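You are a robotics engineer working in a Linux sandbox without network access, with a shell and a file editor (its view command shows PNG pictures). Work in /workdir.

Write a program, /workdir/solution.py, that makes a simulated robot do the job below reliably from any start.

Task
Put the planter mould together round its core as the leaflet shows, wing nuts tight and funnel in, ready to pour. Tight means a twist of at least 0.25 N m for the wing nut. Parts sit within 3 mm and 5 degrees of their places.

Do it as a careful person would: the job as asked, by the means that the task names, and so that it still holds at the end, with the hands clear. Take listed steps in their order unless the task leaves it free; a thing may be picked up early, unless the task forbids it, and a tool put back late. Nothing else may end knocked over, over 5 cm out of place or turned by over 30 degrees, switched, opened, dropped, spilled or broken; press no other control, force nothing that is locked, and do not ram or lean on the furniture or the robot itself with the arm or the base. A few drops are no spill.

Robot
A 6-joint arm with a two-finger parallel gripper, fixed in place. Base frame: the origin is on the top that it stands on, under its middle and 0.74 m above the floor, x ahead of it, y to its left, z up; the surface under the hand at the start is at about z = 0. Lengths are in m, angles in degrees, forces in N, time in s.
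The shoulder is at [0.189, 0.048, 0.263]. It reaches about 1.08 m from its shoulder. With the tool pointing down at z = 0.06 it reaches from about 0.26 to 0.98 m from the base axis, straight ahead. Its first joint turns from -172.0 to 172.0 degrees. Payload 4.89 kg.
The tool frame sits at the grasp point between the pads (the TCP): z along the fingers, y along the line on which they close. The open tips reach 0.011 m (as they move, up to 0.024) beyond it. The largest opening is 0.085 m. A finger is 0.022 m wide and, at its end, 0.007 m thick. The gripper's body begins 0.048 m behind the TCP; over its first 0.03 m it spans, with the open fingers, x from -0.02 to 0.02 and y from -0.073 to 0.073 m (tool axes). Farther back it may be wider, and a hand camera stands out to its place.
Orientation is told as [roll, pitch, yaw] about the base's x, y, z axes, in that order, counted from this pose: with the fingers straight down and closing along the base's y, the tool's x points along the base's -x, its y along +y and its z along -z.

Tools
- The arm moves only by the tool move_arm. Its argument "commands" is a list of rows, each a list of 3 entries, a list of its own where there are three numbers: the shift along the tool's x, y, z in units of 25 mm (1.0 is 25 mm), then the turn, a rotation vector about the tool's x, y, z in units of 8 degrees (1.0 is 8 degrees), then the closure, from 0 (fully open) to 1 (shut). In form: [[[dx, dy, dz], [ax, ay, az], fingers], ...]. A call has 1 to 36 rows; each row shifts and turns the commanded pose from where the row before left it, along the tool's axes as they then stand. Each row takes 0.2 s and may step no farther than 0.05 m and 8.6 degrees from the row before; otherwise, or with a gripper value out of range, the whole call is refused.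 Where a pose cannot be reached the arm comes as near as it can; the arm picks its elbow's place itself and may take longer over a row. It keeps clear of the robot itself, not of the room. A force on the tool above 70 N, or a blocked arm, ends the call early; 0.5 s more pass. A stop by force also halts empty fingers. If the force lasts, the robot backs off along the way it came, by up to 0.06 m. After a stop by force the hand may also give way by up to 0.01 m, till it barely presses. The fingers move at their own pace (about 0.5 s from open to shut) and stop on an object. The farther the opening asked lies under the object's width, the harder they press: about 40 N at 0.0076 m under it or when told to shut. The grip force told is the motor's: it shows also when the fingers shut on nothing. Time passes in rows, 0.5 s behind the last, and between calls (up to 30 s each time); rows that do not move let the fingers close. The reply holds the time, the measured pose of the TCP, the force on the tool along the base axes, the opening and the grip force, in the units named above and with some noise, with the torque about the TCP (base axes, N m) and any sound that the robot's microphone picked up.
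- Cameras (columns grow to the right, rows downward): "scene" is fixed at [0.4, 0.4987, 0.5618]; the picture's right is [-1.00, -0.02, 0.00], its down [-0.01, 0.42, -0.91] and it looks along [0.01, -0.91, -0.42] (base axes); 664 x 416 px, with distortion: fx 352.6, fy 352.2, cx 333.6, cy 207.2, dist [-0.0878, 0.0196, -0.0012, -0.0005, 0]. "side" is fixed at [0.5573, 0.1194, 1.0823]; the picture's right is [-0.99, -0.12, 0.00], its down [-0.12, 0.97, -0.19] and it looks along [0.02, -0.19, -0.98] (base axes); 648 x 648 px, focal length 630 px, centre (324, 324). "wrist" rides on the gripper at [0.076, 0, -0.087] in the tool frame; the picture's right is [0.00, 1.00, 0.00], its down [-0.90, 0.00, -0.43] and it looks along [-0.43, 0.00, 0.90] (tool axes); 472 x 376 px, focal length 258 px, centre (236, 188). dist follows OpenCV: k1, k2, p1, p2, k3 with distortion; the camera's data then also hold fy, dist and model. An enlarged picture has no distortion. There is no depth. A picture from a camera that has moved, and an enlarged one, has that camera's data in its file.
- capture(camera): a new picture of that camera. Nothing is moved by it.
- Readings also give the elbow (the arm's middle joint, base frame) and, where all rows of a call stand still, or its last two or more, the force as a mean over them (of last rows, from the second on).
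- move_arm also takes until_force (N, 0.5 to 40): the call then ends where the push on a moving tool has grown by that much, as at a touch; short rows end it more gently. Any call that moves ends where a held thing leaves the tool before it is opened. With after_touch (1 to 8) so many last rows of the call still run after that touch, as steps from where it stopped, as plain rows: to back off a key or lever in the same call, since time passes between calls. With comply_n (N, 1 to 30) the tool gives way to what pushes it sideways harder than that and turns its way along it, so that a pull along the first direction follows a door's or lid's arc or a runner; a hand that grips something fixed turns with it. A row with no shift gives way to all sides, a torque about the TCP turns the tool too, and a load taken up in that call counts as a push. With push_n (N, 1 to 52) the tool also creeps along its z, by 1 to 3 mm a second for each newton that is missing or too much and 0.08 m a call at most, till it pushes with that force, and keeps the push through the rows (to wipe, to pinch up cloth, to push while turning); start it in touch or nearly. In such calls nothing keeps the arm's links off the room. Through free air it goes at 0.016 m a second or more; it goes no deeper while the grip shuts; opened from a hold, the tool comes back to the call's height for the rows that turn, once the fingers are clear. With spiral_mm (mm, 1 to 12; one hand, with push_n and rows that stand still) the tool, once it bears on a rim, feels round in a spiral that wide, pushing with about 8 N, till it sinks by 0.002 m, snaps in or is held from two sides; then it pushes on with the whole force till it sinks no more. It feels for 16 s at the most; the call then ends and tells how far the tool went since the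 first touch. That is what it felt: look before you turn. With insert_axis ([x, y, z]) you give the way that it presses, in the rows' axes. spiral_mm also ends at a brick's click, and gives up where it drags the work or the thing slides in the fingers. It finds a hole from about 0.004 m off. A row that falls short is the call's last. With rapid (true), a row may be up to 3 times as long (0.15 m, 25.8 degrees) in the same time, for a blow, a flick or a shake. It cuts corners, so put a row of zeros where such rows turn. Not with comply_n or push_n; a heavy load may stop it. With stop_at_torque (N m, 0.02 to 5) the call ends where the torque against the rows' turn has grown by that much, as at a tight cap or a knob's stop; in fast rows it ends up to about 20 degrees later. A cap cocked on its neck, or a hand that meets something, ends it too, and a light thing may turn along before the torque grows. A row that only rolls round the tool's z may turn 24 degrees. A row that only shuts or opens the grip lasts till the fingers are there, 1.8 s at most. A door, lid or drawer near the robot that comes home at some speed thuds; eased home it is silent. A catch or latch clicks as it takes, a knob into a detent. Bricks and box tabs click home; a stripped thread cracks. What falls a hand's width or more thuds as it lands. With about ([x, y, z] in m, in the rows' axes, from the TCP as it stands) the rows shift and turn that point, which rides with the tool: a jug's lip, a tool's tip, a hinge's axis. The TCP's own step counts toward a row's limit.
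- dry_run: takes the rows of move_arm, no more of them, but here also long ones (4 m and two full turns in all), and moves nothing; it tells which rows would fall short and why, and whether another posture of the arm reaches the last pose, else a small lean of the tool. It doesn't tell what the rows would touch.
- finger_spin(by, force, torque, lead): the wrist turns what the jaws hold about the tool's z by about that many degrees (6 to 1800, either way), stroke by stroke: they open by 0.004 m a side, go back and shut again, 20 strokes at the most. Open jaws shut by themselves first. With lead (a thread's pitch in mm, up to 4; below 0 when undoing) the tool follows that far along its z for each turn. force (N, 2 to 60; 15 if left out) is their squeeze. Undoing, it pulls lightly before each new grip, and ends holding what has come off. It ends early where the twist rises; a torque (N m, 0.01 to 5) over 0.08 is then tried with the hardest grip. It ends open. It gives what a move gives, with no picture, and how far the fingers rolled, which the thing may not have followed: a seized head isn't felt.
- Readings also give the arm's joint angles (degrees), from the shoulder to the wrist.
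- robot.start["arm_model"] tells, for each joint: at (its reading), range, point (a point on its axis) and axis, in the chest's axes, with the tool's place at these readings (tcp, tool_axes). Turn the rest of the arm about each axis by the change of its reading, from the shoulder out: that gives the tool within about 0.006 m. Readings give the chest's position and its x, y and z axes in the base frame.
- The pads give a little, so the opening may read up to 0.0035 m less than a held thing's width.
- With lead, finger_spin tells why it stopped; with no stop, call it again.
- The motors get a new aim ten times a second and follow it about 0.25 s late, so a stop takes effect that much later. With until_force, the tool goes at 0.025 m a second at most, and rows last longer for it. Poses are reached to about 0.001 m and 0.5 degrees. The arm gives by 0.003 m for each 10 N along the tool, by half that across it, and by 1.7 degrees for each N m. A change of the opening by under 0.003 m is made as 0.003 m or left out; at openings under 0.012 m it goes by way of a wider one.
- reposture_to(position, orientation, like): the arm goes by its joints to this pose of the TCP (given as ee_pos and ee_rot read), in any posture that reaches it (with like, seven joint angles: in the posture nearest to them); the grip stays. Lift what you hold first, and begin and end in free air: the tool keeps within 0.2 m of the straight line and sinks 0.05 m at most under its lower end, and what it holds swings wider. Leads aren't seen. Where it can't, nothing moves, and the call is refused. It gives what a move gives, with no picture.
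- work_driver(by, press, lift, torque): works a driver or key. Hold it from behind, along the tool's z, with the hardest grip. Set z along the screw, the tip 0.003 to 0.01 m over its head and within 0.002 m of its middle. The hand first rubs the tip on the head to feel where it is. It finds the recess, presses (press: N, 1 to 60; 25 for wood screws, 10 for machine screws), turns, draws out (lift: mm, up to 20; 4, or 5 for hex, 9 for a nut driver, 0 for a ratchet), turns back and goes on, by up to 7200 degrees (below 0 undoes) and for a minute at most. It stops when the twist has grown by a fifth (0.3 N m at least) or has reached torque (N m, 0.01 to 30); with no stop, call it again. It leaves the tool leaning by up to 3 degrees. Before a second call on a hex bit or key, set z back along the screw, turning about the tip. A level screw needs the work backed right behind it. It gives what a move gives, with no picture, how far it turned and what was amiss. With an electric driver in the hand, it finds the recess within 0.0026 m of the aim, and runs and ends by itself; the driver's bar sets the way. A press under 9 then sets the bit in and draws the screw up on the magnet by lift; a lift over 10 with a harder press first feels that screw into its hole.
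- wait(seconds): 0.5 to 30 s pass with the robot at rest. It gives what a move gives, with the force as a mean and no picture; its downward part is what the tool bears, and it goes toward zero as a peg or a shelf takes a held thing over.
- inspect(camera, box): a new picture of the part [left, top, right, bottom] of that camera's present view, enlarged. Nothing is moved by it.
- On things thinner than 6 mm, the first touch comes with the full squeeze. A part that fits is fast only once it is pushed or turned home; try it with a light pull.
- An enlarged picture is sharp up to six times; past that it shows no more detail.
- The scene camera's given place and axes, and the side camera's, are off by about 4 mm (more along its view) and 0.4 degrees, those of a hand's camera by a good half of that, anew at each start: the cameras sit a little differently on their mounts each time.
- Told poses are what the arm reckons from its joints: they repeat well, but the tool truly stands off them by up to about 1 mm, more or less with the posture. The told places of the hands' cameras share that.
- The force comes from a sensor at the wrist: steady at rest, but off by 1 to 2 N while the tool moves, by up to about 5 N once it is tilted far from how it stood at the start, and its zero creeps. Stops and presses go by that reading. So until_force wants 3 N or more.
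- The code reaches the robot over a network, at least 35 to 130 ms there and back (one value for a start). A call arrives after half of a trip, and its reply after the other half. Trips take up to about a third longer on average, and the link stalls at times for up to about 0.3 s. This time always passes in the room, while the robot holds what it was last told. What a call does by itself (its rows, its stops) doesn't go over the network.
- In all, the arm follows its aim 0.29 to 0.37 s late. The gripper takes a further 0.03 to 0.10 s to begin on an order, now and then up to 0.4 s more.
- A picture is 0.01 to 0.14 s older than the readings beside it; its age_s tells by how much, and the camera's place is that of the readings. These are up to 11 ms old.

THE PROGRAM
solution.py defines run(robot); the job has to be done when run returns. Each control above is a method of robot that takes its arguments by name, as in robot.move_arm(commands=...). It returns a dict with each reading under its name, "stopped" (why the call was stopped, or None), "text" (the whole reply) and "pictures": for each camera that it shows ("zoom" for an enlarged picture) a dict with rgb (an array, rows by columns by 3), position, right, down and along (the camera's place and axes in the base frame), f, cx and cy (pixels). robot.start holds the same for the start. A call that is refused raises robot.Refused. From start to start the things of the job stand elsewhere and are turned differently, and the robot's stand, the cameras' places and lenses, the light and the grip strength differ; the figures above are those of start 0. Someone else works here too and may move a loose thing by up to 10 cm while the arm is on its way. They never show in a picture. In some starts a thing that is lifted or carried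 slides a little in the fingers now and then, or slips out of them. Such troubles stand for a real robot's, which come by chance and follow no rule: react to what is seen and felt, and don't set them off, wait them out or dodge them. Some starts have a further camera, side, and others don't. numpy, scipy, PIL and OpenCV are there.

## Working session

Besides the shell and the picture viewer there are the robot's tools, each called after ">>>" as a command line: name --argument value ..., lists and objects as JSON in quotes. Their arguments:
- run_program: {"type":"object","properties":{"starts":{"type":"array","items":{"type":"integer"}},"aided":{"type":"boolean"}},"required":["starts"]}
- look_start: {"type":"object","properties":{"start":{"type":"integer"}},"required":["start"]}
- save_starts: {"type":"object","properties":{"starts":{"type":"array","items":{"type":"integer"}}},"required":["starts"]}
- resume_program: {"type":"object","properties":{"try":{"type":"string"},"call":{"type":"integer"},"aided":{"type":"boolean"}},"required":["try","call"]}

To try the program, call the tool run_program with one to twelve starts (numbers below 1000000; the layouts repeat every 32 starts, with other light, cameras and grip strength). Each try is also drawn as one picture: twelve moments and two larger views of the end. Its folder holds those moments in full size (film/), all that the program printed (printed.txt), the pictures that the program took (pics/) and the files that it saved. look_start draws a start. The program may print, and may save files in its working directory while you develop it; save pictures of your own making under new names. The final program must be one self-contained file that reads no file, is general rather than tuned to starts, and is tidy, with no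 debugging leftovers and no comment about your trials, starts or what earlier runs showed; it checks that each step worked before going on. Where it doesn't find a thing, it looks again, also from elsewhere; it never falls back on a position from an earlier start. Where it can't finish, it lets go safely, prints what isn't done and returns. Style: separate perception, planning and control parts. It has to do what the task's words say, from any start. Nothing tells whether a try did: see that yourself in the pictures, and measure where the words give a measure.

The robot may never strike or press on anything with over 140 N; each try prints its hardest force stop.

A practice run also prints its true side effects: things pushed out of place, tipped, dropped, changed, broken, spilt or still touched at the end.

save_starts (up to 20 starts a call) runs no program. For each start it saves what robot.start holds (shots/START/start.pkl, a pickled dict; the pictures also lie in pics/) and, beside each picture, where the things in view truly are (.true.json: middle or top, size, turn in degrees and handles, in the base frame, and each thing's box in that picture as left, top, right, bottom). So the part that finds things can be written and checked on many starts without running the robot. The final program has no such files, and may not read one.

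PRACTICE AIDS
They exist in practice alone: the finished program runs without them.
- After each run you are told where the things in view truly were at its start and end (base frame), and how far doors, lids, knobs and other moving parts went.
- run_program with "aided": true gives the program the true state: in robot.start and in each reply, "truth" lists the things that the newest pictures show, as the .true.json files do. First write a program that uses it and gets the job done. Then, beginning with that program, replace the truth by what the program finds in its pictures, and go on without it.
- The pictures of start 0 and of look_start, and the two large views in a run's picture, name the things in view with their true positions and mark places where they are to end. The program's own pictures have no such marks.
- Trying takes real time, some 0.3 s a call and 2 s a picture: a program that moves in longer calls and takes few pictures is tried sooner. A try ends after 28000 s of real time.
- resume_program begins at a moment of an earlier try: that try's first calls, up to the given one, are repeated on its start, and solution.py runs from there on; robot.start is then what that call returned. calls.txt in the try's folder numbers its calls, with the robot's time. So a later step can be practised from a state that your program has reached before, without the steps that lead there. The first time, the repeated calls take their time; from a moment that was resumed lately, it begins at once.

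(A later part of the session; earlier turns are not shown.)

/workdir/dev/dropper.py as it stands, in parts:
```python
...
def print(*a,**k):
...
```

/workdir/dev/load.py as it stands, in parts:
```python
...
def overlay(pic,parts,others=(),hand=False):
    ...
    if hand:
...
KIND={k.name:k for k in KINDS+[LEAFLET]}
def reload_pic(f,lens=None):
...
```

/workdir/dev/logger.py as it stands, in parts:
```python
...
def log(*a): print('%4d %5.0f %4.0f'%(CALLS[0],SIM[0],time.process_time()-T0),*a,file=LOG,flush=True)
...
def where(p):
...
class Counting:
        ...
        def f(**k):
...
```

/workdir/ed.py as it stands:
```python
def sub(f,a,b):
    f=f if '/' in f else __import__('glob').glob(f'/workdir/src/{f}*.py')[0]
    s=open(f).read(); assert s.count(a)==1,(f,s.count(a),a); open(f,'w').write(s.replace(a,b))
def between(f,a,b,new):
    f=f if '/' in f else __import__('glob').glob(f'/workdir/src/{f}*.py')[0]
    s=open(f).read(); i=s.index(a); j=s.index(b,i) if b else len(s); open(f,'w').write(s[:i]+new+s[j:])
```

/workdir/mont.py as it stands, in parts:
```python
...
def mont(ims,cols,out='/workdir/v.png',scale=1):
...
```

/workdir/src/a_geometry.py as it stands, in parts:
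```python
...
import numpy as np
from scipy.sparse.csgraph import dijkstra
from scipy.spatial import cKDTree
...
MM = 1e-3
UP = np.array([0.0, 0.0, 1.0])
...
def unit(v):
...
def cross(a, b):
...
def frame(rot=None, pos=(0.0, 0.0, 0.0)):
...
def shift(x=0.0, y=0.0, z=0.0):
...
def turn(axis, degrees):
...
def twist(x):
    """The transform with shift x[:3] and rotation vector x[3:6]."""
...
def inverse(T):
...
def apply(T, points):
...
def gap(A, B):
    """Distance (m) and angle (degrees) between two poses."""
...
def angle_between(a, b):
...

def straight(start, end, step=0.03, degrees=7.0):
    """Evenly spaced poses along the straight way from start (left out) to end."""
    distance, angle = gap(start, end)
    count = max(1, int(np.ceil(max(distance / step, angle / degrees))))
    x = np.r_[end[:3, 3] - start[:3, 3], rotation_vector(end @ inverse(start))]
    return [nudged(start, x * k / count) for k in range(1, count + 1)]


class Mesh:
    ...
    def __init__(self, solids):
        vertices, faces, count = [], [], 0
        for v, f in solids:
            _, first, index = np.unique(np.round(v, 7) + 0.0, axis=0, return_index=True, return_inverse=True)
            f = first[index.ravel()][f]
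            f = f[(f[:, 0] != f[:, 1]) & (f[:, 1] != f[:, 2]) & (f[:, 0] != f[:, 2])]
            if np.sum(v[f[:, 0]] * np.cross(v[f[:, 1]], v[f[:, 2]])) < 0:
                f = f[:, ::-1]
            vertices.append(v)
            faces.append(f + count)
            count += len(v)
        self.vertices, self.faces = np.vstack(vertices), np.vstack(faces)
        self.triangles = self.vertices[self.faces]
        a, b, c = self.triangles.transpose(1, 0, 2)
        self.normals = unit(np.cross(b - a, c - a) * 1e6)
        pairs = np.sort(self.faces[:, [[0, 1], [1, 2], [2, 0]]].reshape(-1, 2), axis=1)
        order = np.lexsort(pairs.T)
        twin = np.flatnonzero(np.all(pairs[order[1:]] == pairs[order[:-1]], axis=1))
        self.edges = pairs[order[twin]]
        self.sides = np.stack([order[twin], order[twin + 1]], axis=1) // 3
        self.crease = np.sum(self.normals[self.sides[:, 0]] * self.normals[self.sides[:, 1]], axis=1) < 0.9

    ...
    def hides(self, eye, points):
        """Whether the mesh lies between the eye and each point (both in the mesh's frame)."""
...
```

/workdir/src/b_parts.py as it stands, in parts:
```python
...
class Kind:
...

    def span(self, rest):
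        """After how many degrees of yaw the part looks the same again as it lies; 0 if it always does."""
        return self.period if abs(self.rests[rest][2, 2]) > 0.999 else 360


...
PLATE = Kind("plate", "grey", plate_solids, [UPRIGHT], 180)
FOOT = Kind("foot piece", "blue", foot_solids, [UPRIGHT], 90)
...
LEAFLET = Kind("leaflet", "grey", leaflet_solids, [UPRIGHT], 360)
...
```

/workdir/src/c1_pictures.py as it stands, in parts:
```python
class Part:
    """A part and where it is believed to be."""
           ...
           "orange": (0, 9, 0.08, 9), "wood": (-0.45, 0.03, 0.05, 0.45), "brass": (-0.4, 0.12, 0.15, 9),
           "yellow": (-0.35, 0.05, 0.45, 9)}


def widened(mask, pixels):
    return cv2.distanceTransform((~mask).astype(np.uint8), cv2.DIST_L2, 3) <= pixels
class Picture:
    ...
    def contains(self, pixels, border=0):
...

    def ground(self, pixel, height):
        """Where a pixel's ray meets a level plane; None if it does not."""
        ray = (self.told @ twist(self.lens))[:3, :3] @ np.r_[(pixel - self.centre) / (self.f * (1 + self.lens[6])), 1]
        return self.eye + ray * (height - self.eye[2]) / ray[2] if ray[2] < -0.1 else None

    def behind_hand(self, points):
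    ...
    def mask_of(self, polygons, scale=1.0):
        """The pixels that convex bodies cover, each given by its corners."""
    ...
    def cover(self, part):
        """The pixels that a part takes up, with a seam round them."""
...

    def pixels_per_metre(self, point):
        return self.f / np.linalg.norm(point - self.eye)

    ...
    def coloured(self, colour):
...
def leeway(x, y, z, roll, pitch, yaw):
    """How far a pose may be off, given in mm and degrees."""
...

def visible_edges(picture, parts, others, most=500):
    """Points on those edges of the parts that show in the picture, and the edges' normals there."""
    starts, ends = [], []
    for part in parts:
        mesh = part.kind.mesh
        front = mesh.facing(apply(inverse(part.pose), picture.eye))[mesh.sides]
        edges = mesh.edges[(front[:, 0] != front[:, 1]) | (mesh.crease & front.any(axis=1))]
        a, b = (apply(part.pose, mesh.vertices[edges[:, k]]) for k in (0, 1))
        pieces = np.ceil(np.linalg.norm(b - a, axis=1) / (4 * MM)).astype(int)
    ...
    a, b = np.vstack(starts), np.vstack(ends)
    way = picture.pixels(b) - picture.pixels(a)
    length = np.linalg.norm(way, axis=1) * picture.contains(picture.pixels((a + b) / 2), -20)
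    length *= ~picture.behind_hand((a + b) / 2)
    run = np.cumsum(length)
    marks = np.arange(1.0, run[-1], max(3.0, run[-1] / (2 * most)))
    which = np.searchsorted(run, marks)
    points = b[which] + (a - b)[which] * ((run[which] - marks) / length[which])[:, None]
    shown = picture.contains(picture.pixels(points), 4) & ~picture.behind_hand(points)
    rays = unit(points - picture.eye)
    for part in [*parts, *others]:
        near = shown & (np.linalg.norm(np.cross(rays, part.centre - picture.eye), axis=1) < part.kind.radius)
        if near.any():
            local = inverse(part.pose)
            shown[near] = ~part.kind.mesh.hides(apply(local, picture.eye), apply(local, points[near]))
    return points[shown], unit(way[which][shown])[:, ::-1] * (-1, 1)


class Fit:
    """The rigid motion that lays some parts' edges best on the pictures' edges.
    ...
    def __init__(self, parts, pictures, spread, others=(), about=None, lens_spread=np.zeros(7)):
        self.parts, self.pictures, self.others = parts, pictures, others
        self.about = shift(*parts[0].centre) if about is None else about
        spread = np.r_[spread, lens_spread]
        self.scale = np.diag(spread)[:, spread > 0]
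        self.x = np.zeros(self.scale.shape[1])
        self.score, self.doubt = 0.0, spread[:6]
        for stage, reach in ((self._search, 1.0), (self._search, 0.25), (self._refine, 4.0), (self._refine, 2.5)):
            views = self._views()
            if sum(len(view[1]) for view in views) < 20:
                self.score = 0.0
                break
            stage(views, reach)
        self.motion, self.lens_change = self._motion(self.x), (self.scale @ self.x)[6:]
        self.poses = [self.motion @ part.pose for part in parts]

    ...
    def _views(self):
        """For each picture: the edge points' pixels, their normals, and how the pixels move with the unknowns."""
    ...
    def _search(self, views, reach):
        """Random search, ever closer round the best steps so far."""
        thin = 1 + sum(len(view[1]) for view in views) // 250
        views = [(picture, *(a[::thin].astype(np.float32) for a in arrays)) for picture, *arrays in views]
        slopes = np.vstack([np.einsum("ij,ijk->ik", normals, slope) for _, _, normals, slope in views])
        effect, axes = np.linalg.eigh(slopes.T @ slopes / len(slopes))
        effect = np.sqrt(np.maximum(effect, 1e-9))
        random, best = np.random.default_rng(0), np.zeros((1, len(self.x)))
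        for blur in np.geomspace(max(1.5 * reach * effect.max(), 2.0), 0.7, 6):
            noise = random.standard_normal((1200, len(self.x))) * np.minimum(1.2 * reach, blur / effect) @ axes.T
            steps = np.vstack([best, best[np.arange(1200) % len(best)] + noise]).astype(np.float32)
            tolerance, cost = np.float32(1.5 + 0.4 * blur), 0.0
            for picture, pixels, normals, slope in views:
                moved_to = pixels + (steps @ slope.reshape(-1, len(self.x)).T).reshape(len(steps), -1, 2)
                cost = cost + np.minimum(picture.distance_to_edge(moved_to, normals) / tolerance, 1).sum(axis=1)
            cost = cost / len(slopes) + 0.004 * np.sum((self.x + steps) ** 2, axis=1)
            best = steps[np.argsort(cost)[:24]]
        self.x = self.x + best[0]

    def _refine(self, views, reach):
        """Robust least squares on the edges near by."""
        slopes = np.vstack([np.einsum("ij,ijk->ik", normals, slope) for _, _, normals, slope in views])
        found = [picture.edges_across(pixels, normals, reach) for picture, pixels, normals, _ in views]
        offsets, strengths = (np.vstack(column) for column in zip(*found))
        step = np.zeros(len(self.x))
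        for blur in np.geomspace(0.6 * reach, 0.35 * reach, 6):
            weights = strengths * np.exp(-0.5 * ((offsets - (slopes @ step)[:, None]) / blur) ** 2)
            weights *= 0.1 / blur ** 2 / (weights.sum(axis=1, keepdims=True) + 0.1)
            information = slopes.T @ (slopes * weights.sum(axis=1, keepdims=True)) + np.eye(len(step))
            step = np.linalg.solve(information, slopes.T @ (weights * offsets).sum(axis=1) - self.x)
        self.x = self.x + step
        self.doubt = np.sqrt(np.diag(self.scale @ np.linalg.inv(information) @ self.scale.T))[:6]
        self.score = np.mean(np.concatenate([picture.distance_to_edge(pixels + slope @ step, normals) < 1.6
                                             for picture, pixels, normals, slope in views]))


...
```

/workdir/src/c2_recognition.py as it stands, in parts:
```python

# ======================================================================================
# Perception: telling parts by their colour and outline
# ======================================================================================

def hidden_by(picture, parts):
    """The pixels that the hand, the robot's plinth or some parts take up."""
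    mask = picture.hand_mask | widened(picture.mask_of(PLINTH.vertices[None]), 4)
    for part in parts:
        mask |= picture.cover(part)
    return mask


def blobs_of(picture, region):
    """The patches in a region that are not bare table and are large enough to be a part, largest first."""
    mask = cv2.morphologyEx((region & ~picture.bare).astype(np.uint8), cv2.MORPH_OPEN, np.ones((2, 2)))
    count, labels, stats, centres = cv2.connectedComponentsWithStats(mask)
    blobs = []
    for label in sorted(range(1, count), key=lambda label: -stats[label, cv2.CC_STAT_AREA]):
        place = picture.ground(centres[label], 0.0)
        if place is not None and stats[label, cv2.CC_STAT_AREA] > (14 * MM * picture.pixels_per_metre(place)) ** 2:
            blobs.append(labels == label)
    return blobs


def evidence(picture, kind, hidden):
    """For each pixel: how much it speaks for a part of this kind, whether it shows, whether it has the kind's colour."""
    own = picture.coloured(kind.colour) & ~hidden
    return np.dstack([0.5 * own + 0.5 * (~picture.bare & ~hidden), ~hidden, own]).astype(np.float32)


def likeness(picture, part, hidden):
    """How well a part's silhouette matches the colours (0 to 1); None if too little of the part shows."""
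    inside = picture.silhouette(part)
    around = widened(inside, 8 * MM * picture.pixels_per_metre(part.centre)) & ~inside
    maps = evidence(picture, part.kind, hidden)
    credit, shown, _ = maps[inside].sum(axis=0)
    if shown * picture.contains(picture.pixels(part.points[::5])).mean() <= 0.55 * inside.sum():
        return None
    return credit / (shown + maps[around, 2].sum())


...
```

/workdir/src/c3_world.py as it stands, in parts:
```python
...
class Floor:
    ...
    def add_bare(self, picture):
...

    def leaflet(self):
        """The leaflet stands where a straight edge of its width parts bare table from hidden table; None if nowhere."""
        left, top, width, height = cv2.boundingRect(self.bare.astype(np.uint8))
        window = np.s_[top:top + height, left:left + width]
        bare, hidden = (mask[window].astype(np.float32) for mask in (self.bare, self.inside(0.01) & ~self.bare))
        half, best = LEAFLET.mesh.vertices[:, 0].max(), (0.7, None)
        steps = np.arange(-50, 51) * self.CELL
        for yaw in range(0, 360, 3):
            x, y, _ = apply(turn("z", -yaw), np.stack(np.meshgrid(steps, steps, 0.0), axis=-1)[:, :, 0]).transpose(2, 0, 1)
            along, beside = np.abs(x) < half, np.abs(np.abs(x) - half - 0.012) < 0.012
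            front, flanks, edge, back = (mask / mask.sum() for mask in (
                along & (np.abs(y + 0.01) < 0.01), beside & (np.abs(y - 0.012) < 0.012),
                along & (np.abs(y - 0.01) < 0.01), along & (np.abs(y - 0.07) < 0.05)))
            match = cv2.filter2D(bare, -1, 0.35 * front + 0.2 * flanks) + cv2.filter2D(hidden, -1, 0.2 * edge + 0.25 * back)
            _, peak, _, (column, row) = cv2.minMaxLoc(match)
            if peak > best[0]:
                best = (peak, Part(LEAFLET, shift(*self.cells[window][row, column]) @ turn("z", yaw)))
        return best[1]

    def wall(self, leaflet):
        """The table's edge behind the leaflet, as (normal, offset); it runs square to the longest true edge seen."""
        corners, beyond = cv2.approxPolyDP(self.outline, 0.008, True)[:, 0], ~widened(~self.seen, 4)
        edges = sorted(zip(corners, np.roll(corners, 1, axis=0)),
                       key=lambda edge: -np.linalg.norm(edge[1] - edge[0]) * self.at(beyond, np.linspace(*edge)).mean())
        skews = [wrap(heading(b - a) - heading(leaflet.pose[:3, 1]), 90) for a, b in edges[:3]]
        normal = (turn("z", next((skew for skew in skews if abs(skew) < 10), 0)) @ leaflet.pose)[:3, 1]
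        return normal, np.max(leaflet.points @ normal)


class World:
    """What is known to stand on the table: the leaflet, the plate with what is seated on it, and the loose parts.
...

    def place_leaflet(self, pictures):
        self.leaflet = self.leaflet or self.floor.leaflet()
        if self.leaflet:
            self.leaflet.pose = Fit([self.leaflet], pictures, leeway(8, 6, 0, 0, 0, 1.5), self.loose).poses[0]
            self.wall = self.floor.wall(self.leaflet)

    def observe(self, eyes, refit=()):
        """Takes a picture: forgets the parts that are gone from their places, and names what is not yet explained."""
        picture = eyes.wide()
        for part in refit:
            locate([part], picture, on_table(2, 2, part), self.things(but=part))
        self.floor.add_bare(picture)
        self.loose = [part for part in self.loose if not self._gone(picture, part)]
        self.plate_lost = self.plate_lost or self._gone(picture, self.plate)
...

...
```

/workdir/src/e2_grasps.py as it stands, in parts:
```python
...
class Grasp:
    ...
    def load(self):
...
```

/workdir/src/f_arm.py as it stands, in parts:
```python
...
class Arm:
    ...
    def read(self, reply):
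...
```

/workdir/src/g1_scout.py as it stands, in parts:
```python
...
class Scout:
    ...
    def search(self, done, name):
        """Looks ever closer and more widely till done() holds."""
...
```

View /workdir/v.png

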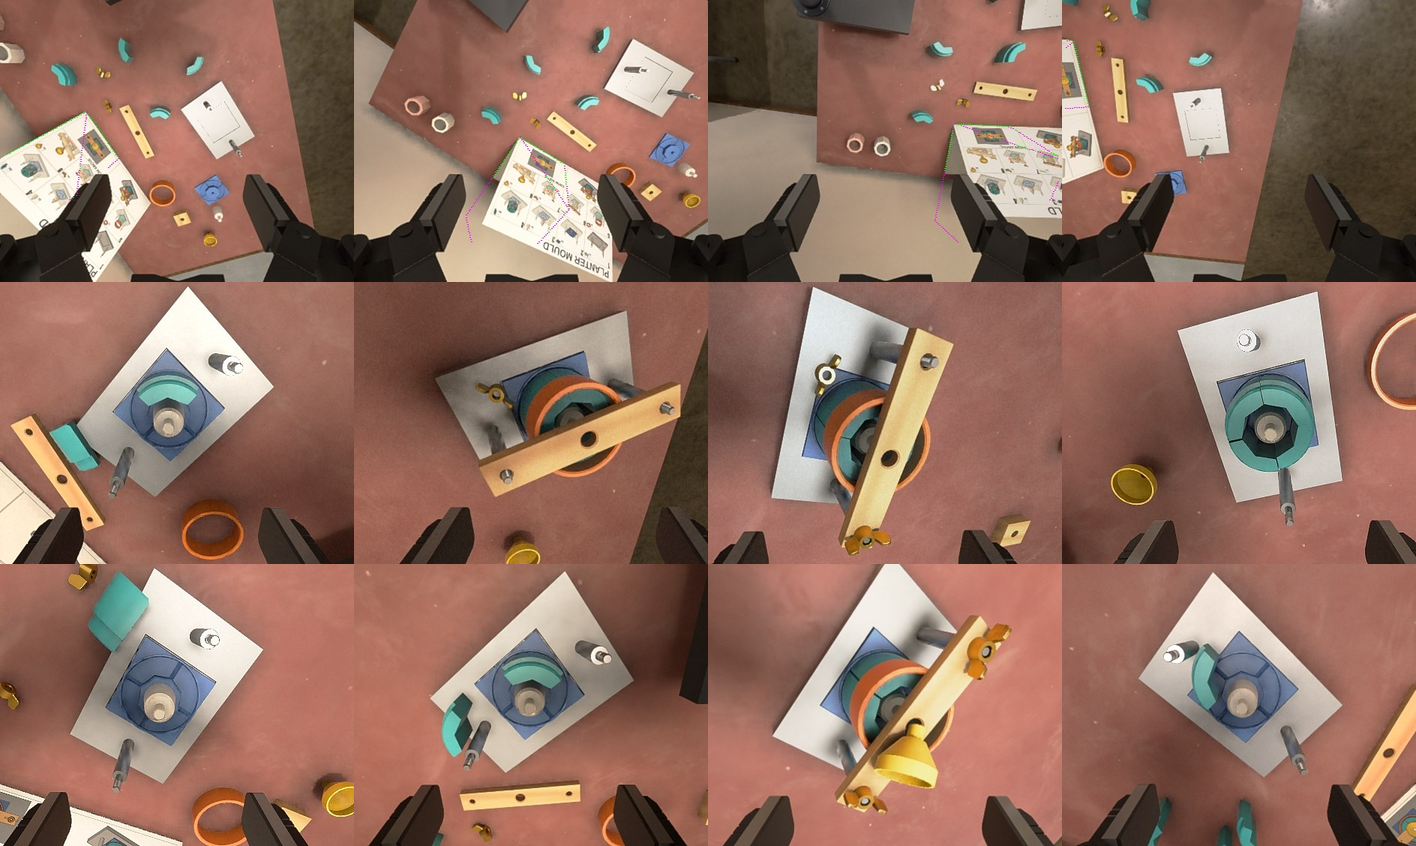

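```bash
cd /workdir && python3 - <<'E'
from ed import *
sub('c3','''    def leaflet(self):
        """The leaflet stands where a straight edge of its width parts bare table from hidden table; None if nowhere."""''','''    def leaflets(self):
        """Where the leaflet may stand: a straight edge of its width parts bare table from hidden table there."""''')
sub('c3','''        half, best = LEAFLET.mesh.vertices[:, 0].max(), (0.7, None)
''','''        half, found = LEAFLET.mesh.vertices[:, 0].max(), []
''')
between('c3','''            if peak > best[0]:''','''    def wall(''','''            found.append((peak, shift(*self.cells[window][row, column]) @ turn("z", yaw)))
        poses = [pose for peak, pose in sorted(found, key=lambda entry: -entry[0]) if peak > 0.65]
        return [Part(LEAFLET, pose) for pose in distinct(poses, 0.1, 30, 5)]

''')
between('c3','''    def place_leaflet(''','''    def observe(''','''    def place_leaflet(self, pictures):
        fits = [Fit([part], pictures, leeway(8, 6, 0, 0, 0, 1.5), self.loose)
                for part in ([self.leaflet] if self.leaflet else self.floor.leaflets())]
        if fits:
            self.leaflet = Part(LEAFLET, max(fits, key=lambda fit: fit.score).poses[0])
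            self.wall = self.floor.wall(self.leaflet)

''')
sub('a_','''def straight(start''','''def distinct(poses, distance, degrees, most):
    """The first few poses that lie some way or some angle apart."""
    chosen = []
    for pose in poses:
        if len(chosen) < most and all(max(np.divide(gap(pose, other), (distance, degrees))) > 1 for other in chosen):
            chosen.append(pose)
    return chosen


def straight(start''')
E
cat > t_leaf.py <<'E'
exec(open('dev/load.py').read())
import os
for d in sorted(glob.glob('runs/02[012]_start*'))[int(sys.argv[1])::2]:
    pics=[reload_pic(f)[0] for f in sorted(glob.glob(d+'/o00*_survey.pkl'))]
    old=reload_pic(sorted(glob.glob(d+'/o00*_survey.pkl'))[0])[1]
    w=World()
    for p in pics: w.floor.add_bare(p)
    fits=[Fit([part],pics,leeway(8,6,0,0,0,1.5)) for part in w.floor.leaflets()]
    w.place_leaflet(pics)
    beyond=(w.floor.bare&(w.floor.cells@w.wall[0]>w.wall[1]+0.02)).sum()
    print(d[5:],' '.join('%.2f'%f.score for f in fits),'| moved %.0f %.0f'%tuple(np.multiply(gap(old[0].pose,w.leaflet.pose),(1e3,1))),'bare beyond',beyond,flush=True)
E
(python3 t_leaf.py 0 > /tmp/a.txt & python3 t_leaf.py 1 > /tmp/b.txt; wait); sort /tmp/a.txt /tmp/b.txt | paste - - | column -t -s$'\t'
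```

```text
bash: column: command not found
```

```bash
cd /workdir && sort /tmp/a.txt /tmp/b.txt | sed 's/_start/ /; s/moved //; s/bare beyond //' | paste - - -
```

```text
020 10 0.88 0.13 0.24 0.26 0.13 | 0 0 55	020 11 0.92 0.48 0.00 0.26 0.15 | 0 0 252	020 12 0.85 0.41 0.23 0.36 0.21 | 0 0 0
020 13 0.82 0.47 0.24 0.05 0.26 | 0 0 0	020 2 0.84 0.42 0.25 0.11 0.22 | 0 0 0	020 3 0.75 0.26 0.25 0.22 0.02 | 0 0 0
020 4 0.85 0.02 0.40 0.21 0.17 | 0 0 65	020 5 0.85 0.40 0.27 0.52 0.10 | 0 0 0	020 6 0.85 0.38 0.28 0.27 0.16 | 0 0 3
020 7 0.89 0.43 0.22 0.07 0.06 | 0 0 0	020 8 0.82 0.00 0.32 0.19 0.19 | 0 0 0	020 9 0.88 0.42 0.35 0.07 0.27 | 0 0 105
021 14 0.83 0.15 0.34 0.13 0.28 | 0 0 398	021 15 0.84 0.40 0.41 0.27 0.06 | 0 0 8	021 16 0.86 0.38 0.11 0.13 0.01 | 0 0 0
021 17 0.92 0.38 0.20 0.19 0.26 | 0 0 228	021 18 0.90 0.41 0.25 0.26 0.08 | 0 0 182	021 19 0.91 0.40 0.42 0.70 0.11 | 0 0 7
021 20 0.81 0.25 0.25 0.09 0.22 | 0 0 328	021 21 0.91 0.11 0.47 0.26 0.02 | 0 0 0	021 22 0.91 0.43 0.62 0.05 0.11 | 0 0 131
021 23 0.83 0.37 0.30 0.70 0.17 | 0 0 46	021 24 0.89 0.38 0.67 0.05 0.24 | 0 0 0	021 25 0.77 0.45 0.39 0.28 0.15 | 0 0 335
022 0 0.86 0.46 0.45 0.32 0.07 | 0 0 1	022 1 0.82 0.21 0.15 0.13 0.00 | 0 0 207	022 12 0.86 0.43 0.23 0.36 0.17 | 0 0 0
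022 19 0.91 0.37 0.43 0.71 0.16 | 0 0 7	022 26 0.86 0.42 0.27 0.24 0.28 | 0 0 198	022 27 0.84 0.36 0.10 0.12 0.43 | 0 0 94
022 28 0.88 0.42 0.15 0.15 0.00 | 0 0 0	022 29 0.47 0.92 0.46 0.05 0.15 | 299 88 0	022 30 0.86 0.42 0.49 0.10 0.27 | 0 0 42
022 31 0.87 0.43 0.20 0.17 0.24 | 0 0 0	022 4 0.88 0.40 0.16 0.20 0.17 | 0 0 75	022 9 0.88 0.43 0.49 0.05 0.27 | 0 0 104
```

```bash
cd /workdir && python3 - <<'E'
from ed import *
sub('c1','''        self.score, self.doubt = 0.0, spread[:6]
        for stage, reach in ((self._search, 1.0), (self._search, 0.25), (self._refine, 4.0), (self._refine, 2.5)):
            views = self._views()
            if sum(len(view[1]) for view in views) < 20:
''','''        for stage, reach in ((self._search, 1.0), (self._search, 0.25), (self._refine, 4.0), (self._refine, 2.5)):
            views = self._views()
            self.count = sum(len(view[1]) for view in views)
            if self.count < 20:
''')
sub('c1','''        thin = 1 + sum(len(view[1]) for view in views) // 250
''','''        thin = 1 + self.count // 250
''')
sub('c1','''        self.doubt = np.sqrt(np.diag(self.scale @ np.linalg.inv(information) @ self.scale.T))[:6]
''','')
sub('c3','max(fits, key=lambda fit: fit.score).poses[0])','max(fits, key=lambda fit: fit.count * fit.score ** 2).poses[0])')
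sub('c1','''def visible_edges(picture, parts, others, most=500):''','''def in_sight(picture, points, parts):
    """Whether each point shows in a picture, with neither the hand nor any of the parts in front of it."""
    shown = picture.contains(picture.pixels(points), 4) & ~picture.behind_hand(points)
    rays = unit(points - picture.eye)
    for part in parts:
        near = shown & (np.linalg.norm(np.cross(rays, part.centre - picture.eye), axis=1) < part.kind.radius)
        if near.any():
            local = inverse(part.pose)
            shown[near] = ~part.kind.mesh.hides(apply(local, picture.eye), apply(local, points[near]))
    return shown


def colour_share(picture, part, others):
    """How much of what shows of a part has the part's colour."""
    points = part.points[::1 + len(part.kind.points) // 400]
    column, row = np.rint(picture.pixels(points[in_sight(picture, points, [part, *others])])).astype(int).T
    return picture.coloured(part.kind.colour)[row, column].sum() / max(len(row), 1)


def visible_edges(picture, parts, others, most=500):''')
between('c1','''    shown = picture.contains(picture.pixels(points), 4) & ~picture.behind_hand(points)
    rays = unit(points - picture.eye)
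    for part in [*parts, *others]:''','''    return points[shown], unit(''','''    shown = in_sight(picture, points, [*parts, *others])
''')
open('src/c2_recognition.py','a').write('''

# ======================================================================================
# Perception: finding a part that has come to lie in any attitude
# ======================================================================================

def traces(picture, kind, known):
    """The pixels of a kind's colour that no known thing accounts for, and the pixels where the kind may be hidden."""
    own = picture.coloured(kind.colour)
    masked = hidden_by(picture, [part for part in known if part.kind is LEAFLET])
    for part in known:
        masked |= picture.cover(part) & (picture.coloured(part.kind.colour) | (part.kind.colour == "orange"))
    own = cv2.morphologyEx((own & ~masked).astype(np.uint8), cv2.MORPH_OPEN, np.ones((3, 3))) > 0
    upright = hidden_by(picture, [part for part in known if part.kind not in (PLATE, FOOT)])
    return own, ~own & (upright | (masked & picture.coloured(kind.colour)))


class Hull:
    """A grid round a place that tells how much several pictures speak for a kind of part at each point."""

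    CELL, SIZE = 0.003, np.array([100, 100, 60])

    def __init__(self, pictures, kind, known, place):
        self.corner = place * (1, 1, 0) - self.CELL * self.SIZE * (0.5, 0.5, 0)
        self.cells = self.corner + self.CELL * np.moveaxis(np.indices(self.SIZE, np.float32), 0, -1)
        self.votes = np.zeros(self.SIZE, np.float32)
        for picture in pictures:
            own, hidden = traces(picture, kind, known)
            votes = cv2.GaussianBlur(np.where(widened(own, 1), 1, np.where(hidden, 0, -1)).astype(np.float32), (0, 0), 2)
            pixels = picture.pixels(self.cells.reshape(len(self.cells), -1, 3)).astype(np.float32)
            self.votes += cv2.remap(votes, pixels, None, cv2.INTER_NEAREST).reshape(self.SIZE)
        self.votes[..., 0] = -len(pictures)

    def middle(self, radius):
        """The middle of the largest group of points that two pictures agree on; None if there is none."""
        weights = np.maximum(self.votes - 1.2, 0)
        if weights.sum() < 10:
            return None
        peak = self.cells.reshape(-1, 3)[uniform_filter(weights, int(1.5 * radius / self.CELL)).argmax()]
        weights *= np.linalg.norm(self.cells - peak, axis=-1) < 1.5 * radius
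        return np.tensordot(weights, self.cells, 3) / weights.sum()

    def poses(self, kind):
        """Different poses in which a part of the kind fills the hull, the best first."""
        middle, random = self.middle(kind.radius), np.random.default_rng(0)
        if middle is None:
            return []
        points = random.permutation(kind.points - kind.centre)[:150]
        turns, centres = Rotation.random(6000, random).as_matrix(), middle + random.normal(0, 0.12 * kind.radius, (6000, 3))
        for spread, keep in zip(np.geomspace(0.3, 0.03, 8), (300, 200, 150, 100, 100, 100, 100, 100)):
            best = np.argsort(-self._votes_for(points, turns, centres))[:keep]
            steps = random.normal(0, spread, (keep, 30, 6)) * (np.arange(30) > 0)[:, None]
            turns = Rotation.from_rotvec(steps[..., :3].reshape(-1, 3)).as_matrix() @ turns[best].repeat(30, axis=0)
            centres = (centres[best, None] + 0.5 * kind.radius * steps[..., 3:]).reshape(-1, 3)
            best = self._votes_for(points, turns, centres).reshape(keep, 30).argmax(axis=1) + 30 * np.arange(keep)
            turns, centres = turns[best], centres[best]
        order = np.argsort(-self._votes_for(points, turns, centres))
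        return [frame(turns[k], centres[k]) @ shift(*-kind.centre) for k in order]

    def _votes_for(self, points, turns, centres):
        places = (points @ turns.transpose(0, 2, 1) + centres[:, None] - self.corner) / self.CELL
        index = np.clip(np.rint(places), 0, self.SIZE - 1).astype(int)
        return self.votes[index[..., 0], index[..., 1], index[..., 2]].mean(axis=1)


def recognise_stray(pictures, kind, known, place):
    """The part of a kind that pictures from several sides show near a place, with its grade; (0, None) if there is none."""
    tried, best = [], (0.0, None)
    for pose in Hull(pictures, kind, known, place).poses(kind):
        if len(tried) < 14 and not any(kind.alike(pose, other) for other in tried):
            tried.append(pose)
            fit = Fit([Part(kind, pose)], pictures, leeway(3, 3, 4, 8, 8, 8), known)
            fit = Fit([Part(kind, fit.poses[0])], pictures, leeway(1, 1, 1.5, 3, 3, 3), known)
            part = Part(kind, fit.poses[0])
            share = np.mean([colour_share(picture, part, known) for picture in pictures])
            best = max(best, (fit.score * min(1.0, 0.4 + share), part), key=lambda entry: entry[0])
    return best
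''')
sub('a_','from scipy.sparse.csgraph','from scipy.ndimage import uniform_filter\nfrom scipy.sparse.csgraph')
sub('b_','''    def span(self, rest):''','''    def alike(self, pose, other, degrees=20):
        """Whether the part has nearly the same attitude in two poses."""
        if self.period == 0:
            return angle_between(pose[:3, 2], other[:3, 2]) < degrees
        return any(gap(pose, other @ turn("z", yaw))[1] < degrees for yaw in range(0, 360, self.period))

    def span(self, rest):''')
E
grep -n "doubt" src/* dev/logger.py; cat > t_stray.py <<'E'
exec(open('dev/load.py').read())
import re
ims=[]; n=0
for d in sorted(glob.glob('runs/%s_start*'%sys.argv[1])):
    for l in open(d+'/log.txt'):
        if 'RECORD' not in l: continue
        n+=1
        if n%2!=int(sys.argv[2]): continue
        names=re.findall(r"'(o\d+)'",l); data=[reload_pic(f'{d}/{x}_drop.pkl') for x in names]
        if not data: continue
        pics=[x[0] for x in data]; known=data[0][2]; e=pics[0].extra; kind=KIND[e['kind']]
        if len(sys.argv)>3 and not re.search(sys.argv[3],d[9:]+' '+names[0]+' '+kind.name): continue
        plate=[p for p in known if p.kind is PLATE][0]
        T=[t for p in pics for t in p.extra['truth'] if all(np.linalg.norm(np.array(t['centre'])-k.centre)>0.008 for k in known if k.kind is kind)]
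        T=sorted(T,key=lambda t:np.linalg.norm(np.array(t['centre'])-plate.centre))
        t0=time.time(); g,p=recognise_stray(pics,kind,known,plate.centre)
        tr=apply(inverse(plate.pose),np.array(T[0]['centre']))*1e3 if T else np.zeros(3)
        print(d[14:],names[0],kind.name[:4],'%.2f'%g,'true',tr.round().astype(int),T and T[0].get('tilt'),'err',p and T and ((p.centre-T[0]['centre'])*1e3).round().astype(int),p and 'tilt %.0f'%angle_between(p.pose[:3,2],UP),'%.0fs'%(time.time()-t0),flush=True)
        if p: Image.fromarray(overlay(pics[0],[p],known)).save(f'/tmp/st_{d[14:]}_{names[0]}.png')
E
sed -i '2i from PIL import Image' t_stray.py; export OMP_NUM_THREADS=1 OPENBLAS_NUM_THREADS=1; (python3 t_stray.py 022 0 > /tmp/a.txt 2>&1 & python3 t_stray.py 022 1 > /tmp/b.txt 2>&1; wait); sort -k3,3 /tmp/a.txt /tmp/b.txt | sed -E 's/ +/ /g'
```

```text
12 o107 clam 0.36 true [ 0 1 115] 0 err [ 6 4 -6] tilt 71 3s
31 o117 clam 0.53 true [ -2 0 115] 0 err [ -7 3 -10] tilt 98 3s
4 o160 clam 0.46 true [ 0 1 114] 0 err [-7 9 -9] tilt 83 3s
1 o108 coll 0.90 true [-17 172 17] 180 err [ 0 0 -1] tilt 0 2s
12 o100 coll 0.74 true [-1 2 90] 0 err [ 1 1 -1] tilt 1 2s
30 o103 coll 0.14 true [ 21 -169 26] 168 err [19 10 77] tilt 124 2s
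28 o051 core 0.23 true [ 1 -1 70] 0 err [173 -18 -47] tilt 137 1s
4 o208 funn 0.24 true [-18 -2 136] 57 err [-10 8 5] tilt 171 1s
0 o087 side 0.82 true [19 20 60] 13 err [0 0 0] tilt 13 1s
0 o097 side 0.61 true [53 90 23] 90 err [1 1 3] tilt 88 2s
0 o113 side 0.95 true [24 24 59] 0 err [-63 38 -36] tilt 90 2s
19 o096 side 0.85 true [-91 31 55] 0 err [1 0 1] tilt 1 1s
19 o117 side 0.87 true [-23 -24 59] 0 err [ -1 -87 -4] tilt 1 1s
26 o062 side 0.91 true [23 24 58] 0 err [1 0 0] tilt 0 1s
26 o069 side 0.59 true [-124 59 23] 90 err [ 17 0 -18] tilt 89 3s
26 o081 side 0.49 true [-22 24 58] 0 err [107 -9 -36] tilt 98 2s
26 o094 side 0.53 true [-22 -23 58] 0 err [119 -55 -37] tilt 85 2s
28 o071 side 0.26 true [ 13 -167 14] 90 err [-3 6 16] tilt 79 2s
28 o085 side 0.30 true [-73 110 14] 90 err [ 4 6 21] tilt 52 2s
4 o064 side 0.81 true [16 22 60] 21 err [0 0 0] tilt 20 1s
4 o082 side 0.83 true [22 24 58] 0 err [0 0 1] tilt 1 1s
4 o096 side 0.47 true [-169 58 13] 90 err [ 2 -16 21] tilt 75 2s
4 o108 side 0.38 true [-24 24 57] 0 err [-133 43 -30] tilt 72 2s
9 o055 side 0.83 true [21 21 61] 18 err [ 0 1 -1] tilt 18 1s
9 o065 side 0.80 true [27 25 62] 15 err [ 1 1 -1] tilt 14 1s
9 o079 side 0.84 true [47 7 63] 0 err [0 1 0] tilt 0 2s
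9 o089 side 0.85 true [23 23 59] 0 err [0 2 0] tilt 1 1s
12 o114 wing 0.33 true [-81 1 141] 0 err [-170 124 -11] tilt 72 2s
27 o125 wing 0.37 true [-62 44 34] 13 err [ 2 3 -11] tilt 93 1s
27 o135 wing 0.43 true [-62 44 34] 13 err [45 -2 95] tilt 166 1s
31 o128 wing 0.77 true [-82 0 141] 0 err [ 1 1 -1] tilt 0 1s
31 o138 wing 0.56 true [42 49 37] 0 err [ 1 1 -2] tilt 4 2s
4 o167 wing 0.77 true [-79 0 140] 0 err [ 0 0 -1] tilt 0 1s
4 o177 wing 0.00 true [182 118 7] 96 err None None 0s
```

```bash
cd /workdir && cat > t_tr.py <<'E'
exec(open('dev/load.py').read())
ims=[]
for a in sys.argv[2:]:
    s,o=a.split('/')
    for k in range(3):
        pic,_,known=reload_pic(f'runs/{sys.argv[1]}_start{s}/o{int(o)+k:03d}_drop.pkl'); kind=KIND[pic.extra['kind']]
        own,hid=traces(pic,kind,known); im=pic.rgb.copy(); im[hid]=im[hid]//2+np.array([0,0,60],np.uint8); im[own]=im[own]//2+np.array([120,0,120],np.uint8); ims.append(im)
mont(ims,6,scale=0.55)
E
python3 t_tr.py 022 12/107 4/208 27/125 26/69 0/97 28/51
```

```text
(no output)
```

View /workdir/v.png

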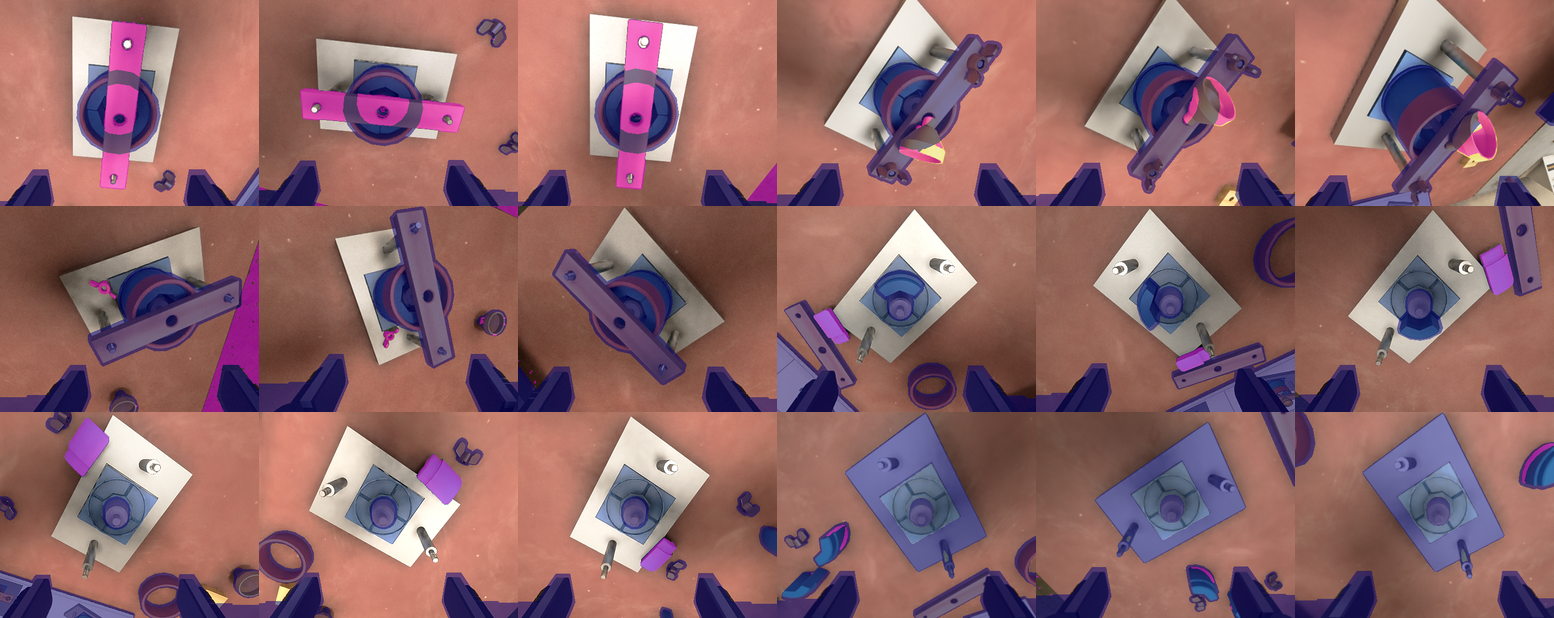

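```bash
cd /workdir && python3 - <<'E'
from ed import *
between('c2','''def traces(picture''',None,'''class Witness:
    """What a picture says of each point in space: for (1) or against (-1) a stray part of some kind being there."""

    def __init__(self, picture, kind, known):
        self.picture, (self.depth, nearest) = picture, picture.rendered(known)
        own, expected = picture.coloured(kind.colour), picture.bare & (nearest < 0)
        mute = hidden_by(picture, [])
        for number, part in enumerate(known):
            shown = nearest == number
            expected |= shown & picture.coloured(part.kind.colour)
            if shown.any() and (part.kind is LEAFLET or part.kind.colour in LOOKALIKES[kind.colour]):
                mute |= widened(shown, 1 + 3 * MM * picture.pixels_per_metre(part.centre))
        self.traces = cv2.morphologyEx((own & ~mute).astype(np.uint8), cv2.MORPH_OPEN, np.ones((3, 3))) > 0
        self.image = cv2.GaussianBlur(self.traces - (expected & ~own & ~mute).astype(np.float32), (0, 0), 2)

    def votes(self, points):
        pixels = self.picture.pixels(points)
        column, row = np.moveaxis(np.clip(pixels + 0.5, 0, self.picture.size - 1).astype(int), -1, 0)
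        shown = np.linalg.norm(points - self.picture.eye, axis=-1) < self.depth[row, column] + 2 * MM
        return np.where(points[..., 2] < -2 * MM, -1, self.image[row, column] * (shown & self.picture.contains(pixels)))


def meeting_point(witnesses, place, radius):
    """The middle of the largest group of points near a place that two witnesses agree on; None if there is none."""
    cell, size = 4 * MM, np.array([60, 60, 45])
    cells = place * (1, 1, 0) + cell * (np.moveaxis(np.indices(size), 0, -1) - size * (0.5, 0.5, 0))
    weights = np.maximum(sum(witness.votes(cells) for witness in witnesses) - 1.2, 0)
    if weights.sum() < 3:
        return None
    peak = cells.reshape(-1, 3)[uniform_filter(weights, int(1.5 * radius / cell)).argmax()]
    weights *= np.linalg.norm(cells - peak, axis=-1) < 1.5 * radius
    return np.tensordot(weights, cells, 3) / weights.sum()


def stray_poses(witnesses, kind, middle):
    """Poses near a point in which a part of the kind covers the most traces and the least else, the best first."""
    random, mesh = np.random.default_rng(0), kind.mesh
    faces = random.choice(len(mesh.faces), 200, p=mesh.areas / mesh.areas.sum())
    points = np.einsum("ij,ijk->ik", random.dirichlet(np.ones(3), len(faces)), mesh.triangles[faces]) - kind.centre

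    def merit(turns, centres):
        places = points @ turns.transpose(0, 2, 1) + centres[:, None]
        facing = [np.maximum(unit(witness.picture.eye - middle) @ turns @ mesh.normals[faces].T, 0) for witness in witnesses]
        votes = [witness.votes(places) for witness in witnesses]
        return sum(np.sum(area * vote + 0.3 * np.minimum(vote, 0), axis=1) for area, vote in zip(facing, votes))

    turns, centres = Rotation.random(4000, random).as_matrix(), middle + random.normal(0, 0.1 * kind.radius, (4000, 3))
    merits = merit(turns, centres)
    for spread, keep in zip(np.geomspace(0.25, 0.03, 8), np.geomspace(300, 80, 8).astype(int)):
        best = np.argsort(-merits)[:keep]
        steps = random.normal(0, spread, (keep, 16, 6)) * (np.arange(16) > 0)[:, None]
        turns = Rotation.from_rotvec(steps[..., :3].reshape(-1, 3)).as_matrix() @ turns[best].repeat(16, axis=0)
        centres = (centres[best, None] + 0.02 * steps[..., 3:]).reshape(-1, 3)
        merits = merit(turns, centres)
        best = merits.reshape(keep, 16).argmax(axis=1) + 16 * np.arange(keep)
        turns, centres, merits = turns[best], centres[best], merits[best]
    return [frame(turns[k], centres[k]) @ shift(*-kind.centre) for k in np.argsort(-merits)]


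def recognise_stray(pictures, kind, known, place):
    """The part of a kind that pictures from several sides show near a place, with its grade; (0, None) if there is none."""
    witnesses = [Witness(picture, kind, known) for picture in pictures]
    middle, tried, best = meeting_point(witnesses, place, kind.radius), [], (0.0, None)
    for pose in stray_poses(witnesses, kind, middle) if middle is not None else []:
        if len(tried) < 16 and not any(kind.alike(pose, other) for other in tried):
            tried.append(pose)
            for spread in (leeway(3, 3, 4, 8, 8, 8), leeway(1, 1, 1.5, 3, 3, 3)):
                fit = Fit([Part(kind, pose)], pictures, spread, known)
                pose = fit.poses[0]
            share = np.mean([colour_share(picture, Part(kind, pose), known) for picture in pictures])
            best = max(best, (fit.score * min(1.0, 0.4 + share), Part(kind, pose)), key=lambda entry: entry[0])
    return best
''')
sub('c1','''           "yellow": (-0.35, 0.05, 0.45, 9)}
''','''           "yellow": (-0.35, 0.05, 0.45, 9)}
WARM = ("orange", "wood", "brass", "yellow")
LOOKALIKES = {"grey": ("grey", "teal"), "teal": ("teal",), "blue": ("blue", "teal"), **dict.fromkeys(WARM, WARM)}
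''')
sub('c1','''    def pixels_per_metre(self, point):''','''    def rendered(self, parts):
        """For each pixel: how far away the nearest of some parts is, and that part's number (-1 where there is none)."""
        rays = unit(self.rays(np.moveaxis(np.indices(self.size), 0, -1).transpose(1, 0, 2)))
        depth, nearest = np.full(rays.shape[:2], np.inf), np.full(rays.shape[:2], -1)
        for number, part in enumerate(parts):
            mesh = part.kind.rough
            front = mesh.facing(apply(inverse(part.pose), self.eye)) & np.any(self.cover(part))
            for triangle, normal in zip(apply(part.pose, mesh.triangles[front]), mesh.normals[front] @ part.pose[:3, :3].T):
                row, column = np.nonzero(self.mask_of(triangle[None]))
                distance = (triangle[0] - self.eye) @ normal / np.minimum(rays[row, column] @ normal, -1e-6)
                nearer = distance < depth[row, column]
                depth[row[nearer], column[nearer]], nearest[row[nearer], column[nearer]] = distance[nearer], number
        return depth, nearest

    def pixels_per_metre(self, point):''')
sub('c1','''    def ground(self, pixel, height):
        """Where a pixel's ray meets a level plane; None if it does not."""
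        ray = (self.told @ twist(self.lens))[:3, :3] @ np.r_[(pixel - self.centre) / (self.f * (1 + self.lens[6])), 1]
''','''    def rays(self, pixels):
        flat = (pixels - self.centre) / (self.f * (1 + self.lens[6]))
        return np.concatenate([flat, np.ones_like(flat[..., :1])], axis=-1) @ (self.told @ twist(self.lens))[:3, :3].T

    def ground(self, pixel, height):
        """Where a pixel's ray meets a level plane; None if it does not."""
        ray = self.rays(pixel)
''')
sub('a_','''        self.normals = unit(np.cross(b - a, c - a) * 1e6)
        pairs''','''        self.normals, self.areas = unit(np.cross(b - a, c - a) * 1e6), np.linalg.norm(np.cross(b - a, c - a), axis=1) / 2
        pairs''')
E
sed -i 's/recognise_stray(pics,kind,known,plate.centre)/recognise_stray(pics,kind,known,np.array(T[0]["centre"])+[.02,-.02,0] if T else plate.centre)/' t_stray.py
cat > st.sh <<'E'
export OMP_NUM_THREADS=1 OPENBLAS_NUM_THREADS=1; (python3 t_stray.py $1 0 $2 > /tmp/a.txt 2>&1 & python3 t_stray.py $1 1 $2 > /tmp/b.txt 2>&1; wait); sort -k3,3 /tmp/a.txt /tmp/b.txt | sed -E 's/ +/ /g; s/true //' | paste - -
E
bash st.sh 022
```

```text
12 o107 clam 0.90 [ 0 1 115] 0 err [2 1 0] tilt 179 4s	31 o117 clam 0.92 [ -2 0 115] 0 err [ 1 1 -1] tilt 179 4s
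4 o160 clam 0.91 [ 0 1 114] 0 err [ 0 -1 0] tilt 180 4s	1 o108 coll 0.89 [-17 172 17] 180 err [ 0 0 -1] tilt 180 4s
12 o100 coll 0.73 [-1 2 90] 0 err [ 1 1 -1] tilt 179 3s	30 o103 coll 0.17 [ 21 -169 26] 168 err [ 10 -16 7] tilt 139 3s
28 o051 core 0.77 [ 1 -1 70] 0 err [ 0 0 -1] tilt 0 2s	4 o208 funn 0.26 [-18 -2 136] 57 err [-11 6 10] tilt 168 3s
0 o087 side 0.66 [19 20 60] 13 err [-1 1 -3] tilt 159 4s	0 o097 side 0.48 [53 90 23] 90 err [ 2 0 -2] tilt 91 3s
0 o113 side 0.54 [24 24 59] 0 err [-62 38 -41] tilt 88 3s	19 o096 side 0.61 [-91 31 55] 0 err [ 1 1 -7] tilt 177 3s
19 o117 side 0.56 [-23 -24 59] 0 err [ -1 -86 -8] tilt 175 3s	26 o062 side 0.91 [23 24 58] 0 err [1 0 0] tilt 0 4s
26 o069 side 0.46 [-124 59 23] 90 err [1 2 8] tilt 87 3s	26 o081 side 0.49 [-22 24 58] 0 err [106 -9 -36] tilt 99 2s
26 o094 side 0.50 [-22 -23 58] 0 err [119 -55 -38] tilt 98 3s	28 o071 side 0.45 [ 13 -167 14] 90 err [0 0 0] tilt 89 3s
28 o085 side 0.84 [-73 110 14] 90 err [-1 1 0] tilt 89 3s	4 o064 side 0.32 [16 22 60] 21 err [-3 -3 -1] tilt 28 3s
4 o082 side 0.56 [22 24 58] 0 err [ 2 -2 1] tilt 167 3s	4 o096 side 0.54 [-169 58 13] 90 err [-1 -1 5] tilt 80 3s
4 o108 side 0.41 [-24 24 57] 0 err [-116 44 -11] tilt 29 4s	9 o055 side 0.82 [21 21 61] 18 err [ 0 1 -1] tilt 18 4s
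9 o065 side 0.81 [27 25 62] 15 err [ 1 1 -1] tilt 14 4s	9 o079 side 0.83 [47 7 63] 0 err [0 1 0] tilt 0 4s
9 o089 side 0.86 [23 23 59] 0 err [0 2 0] tilt 1 3s	12 o114 wing 0.00 [-81 1 141] 0 err None None 1s
27 o125 wing 0.38 [-62 44 34] 13 err [ 2 4 -5] tilt 79 3s	27 o135 wing 0.40 [-62 44 34] 13 err [ 2 4 -5] tilt 80 3s
31 o128 wing 0.77 [-82 0 141] 0 err [ 1 1 -1] tilt 1 4s	31 o138 wing 0.30 [42 49 37] 0 err [ 4 2 -12] tilt 43 4s
4 o167 wing 0.78 [-79 0 140] 0 err [ 0 0 -1] tilt 1 4s	4 o177 wing 0.00 [182 118 7] 96 err None None 1s
```

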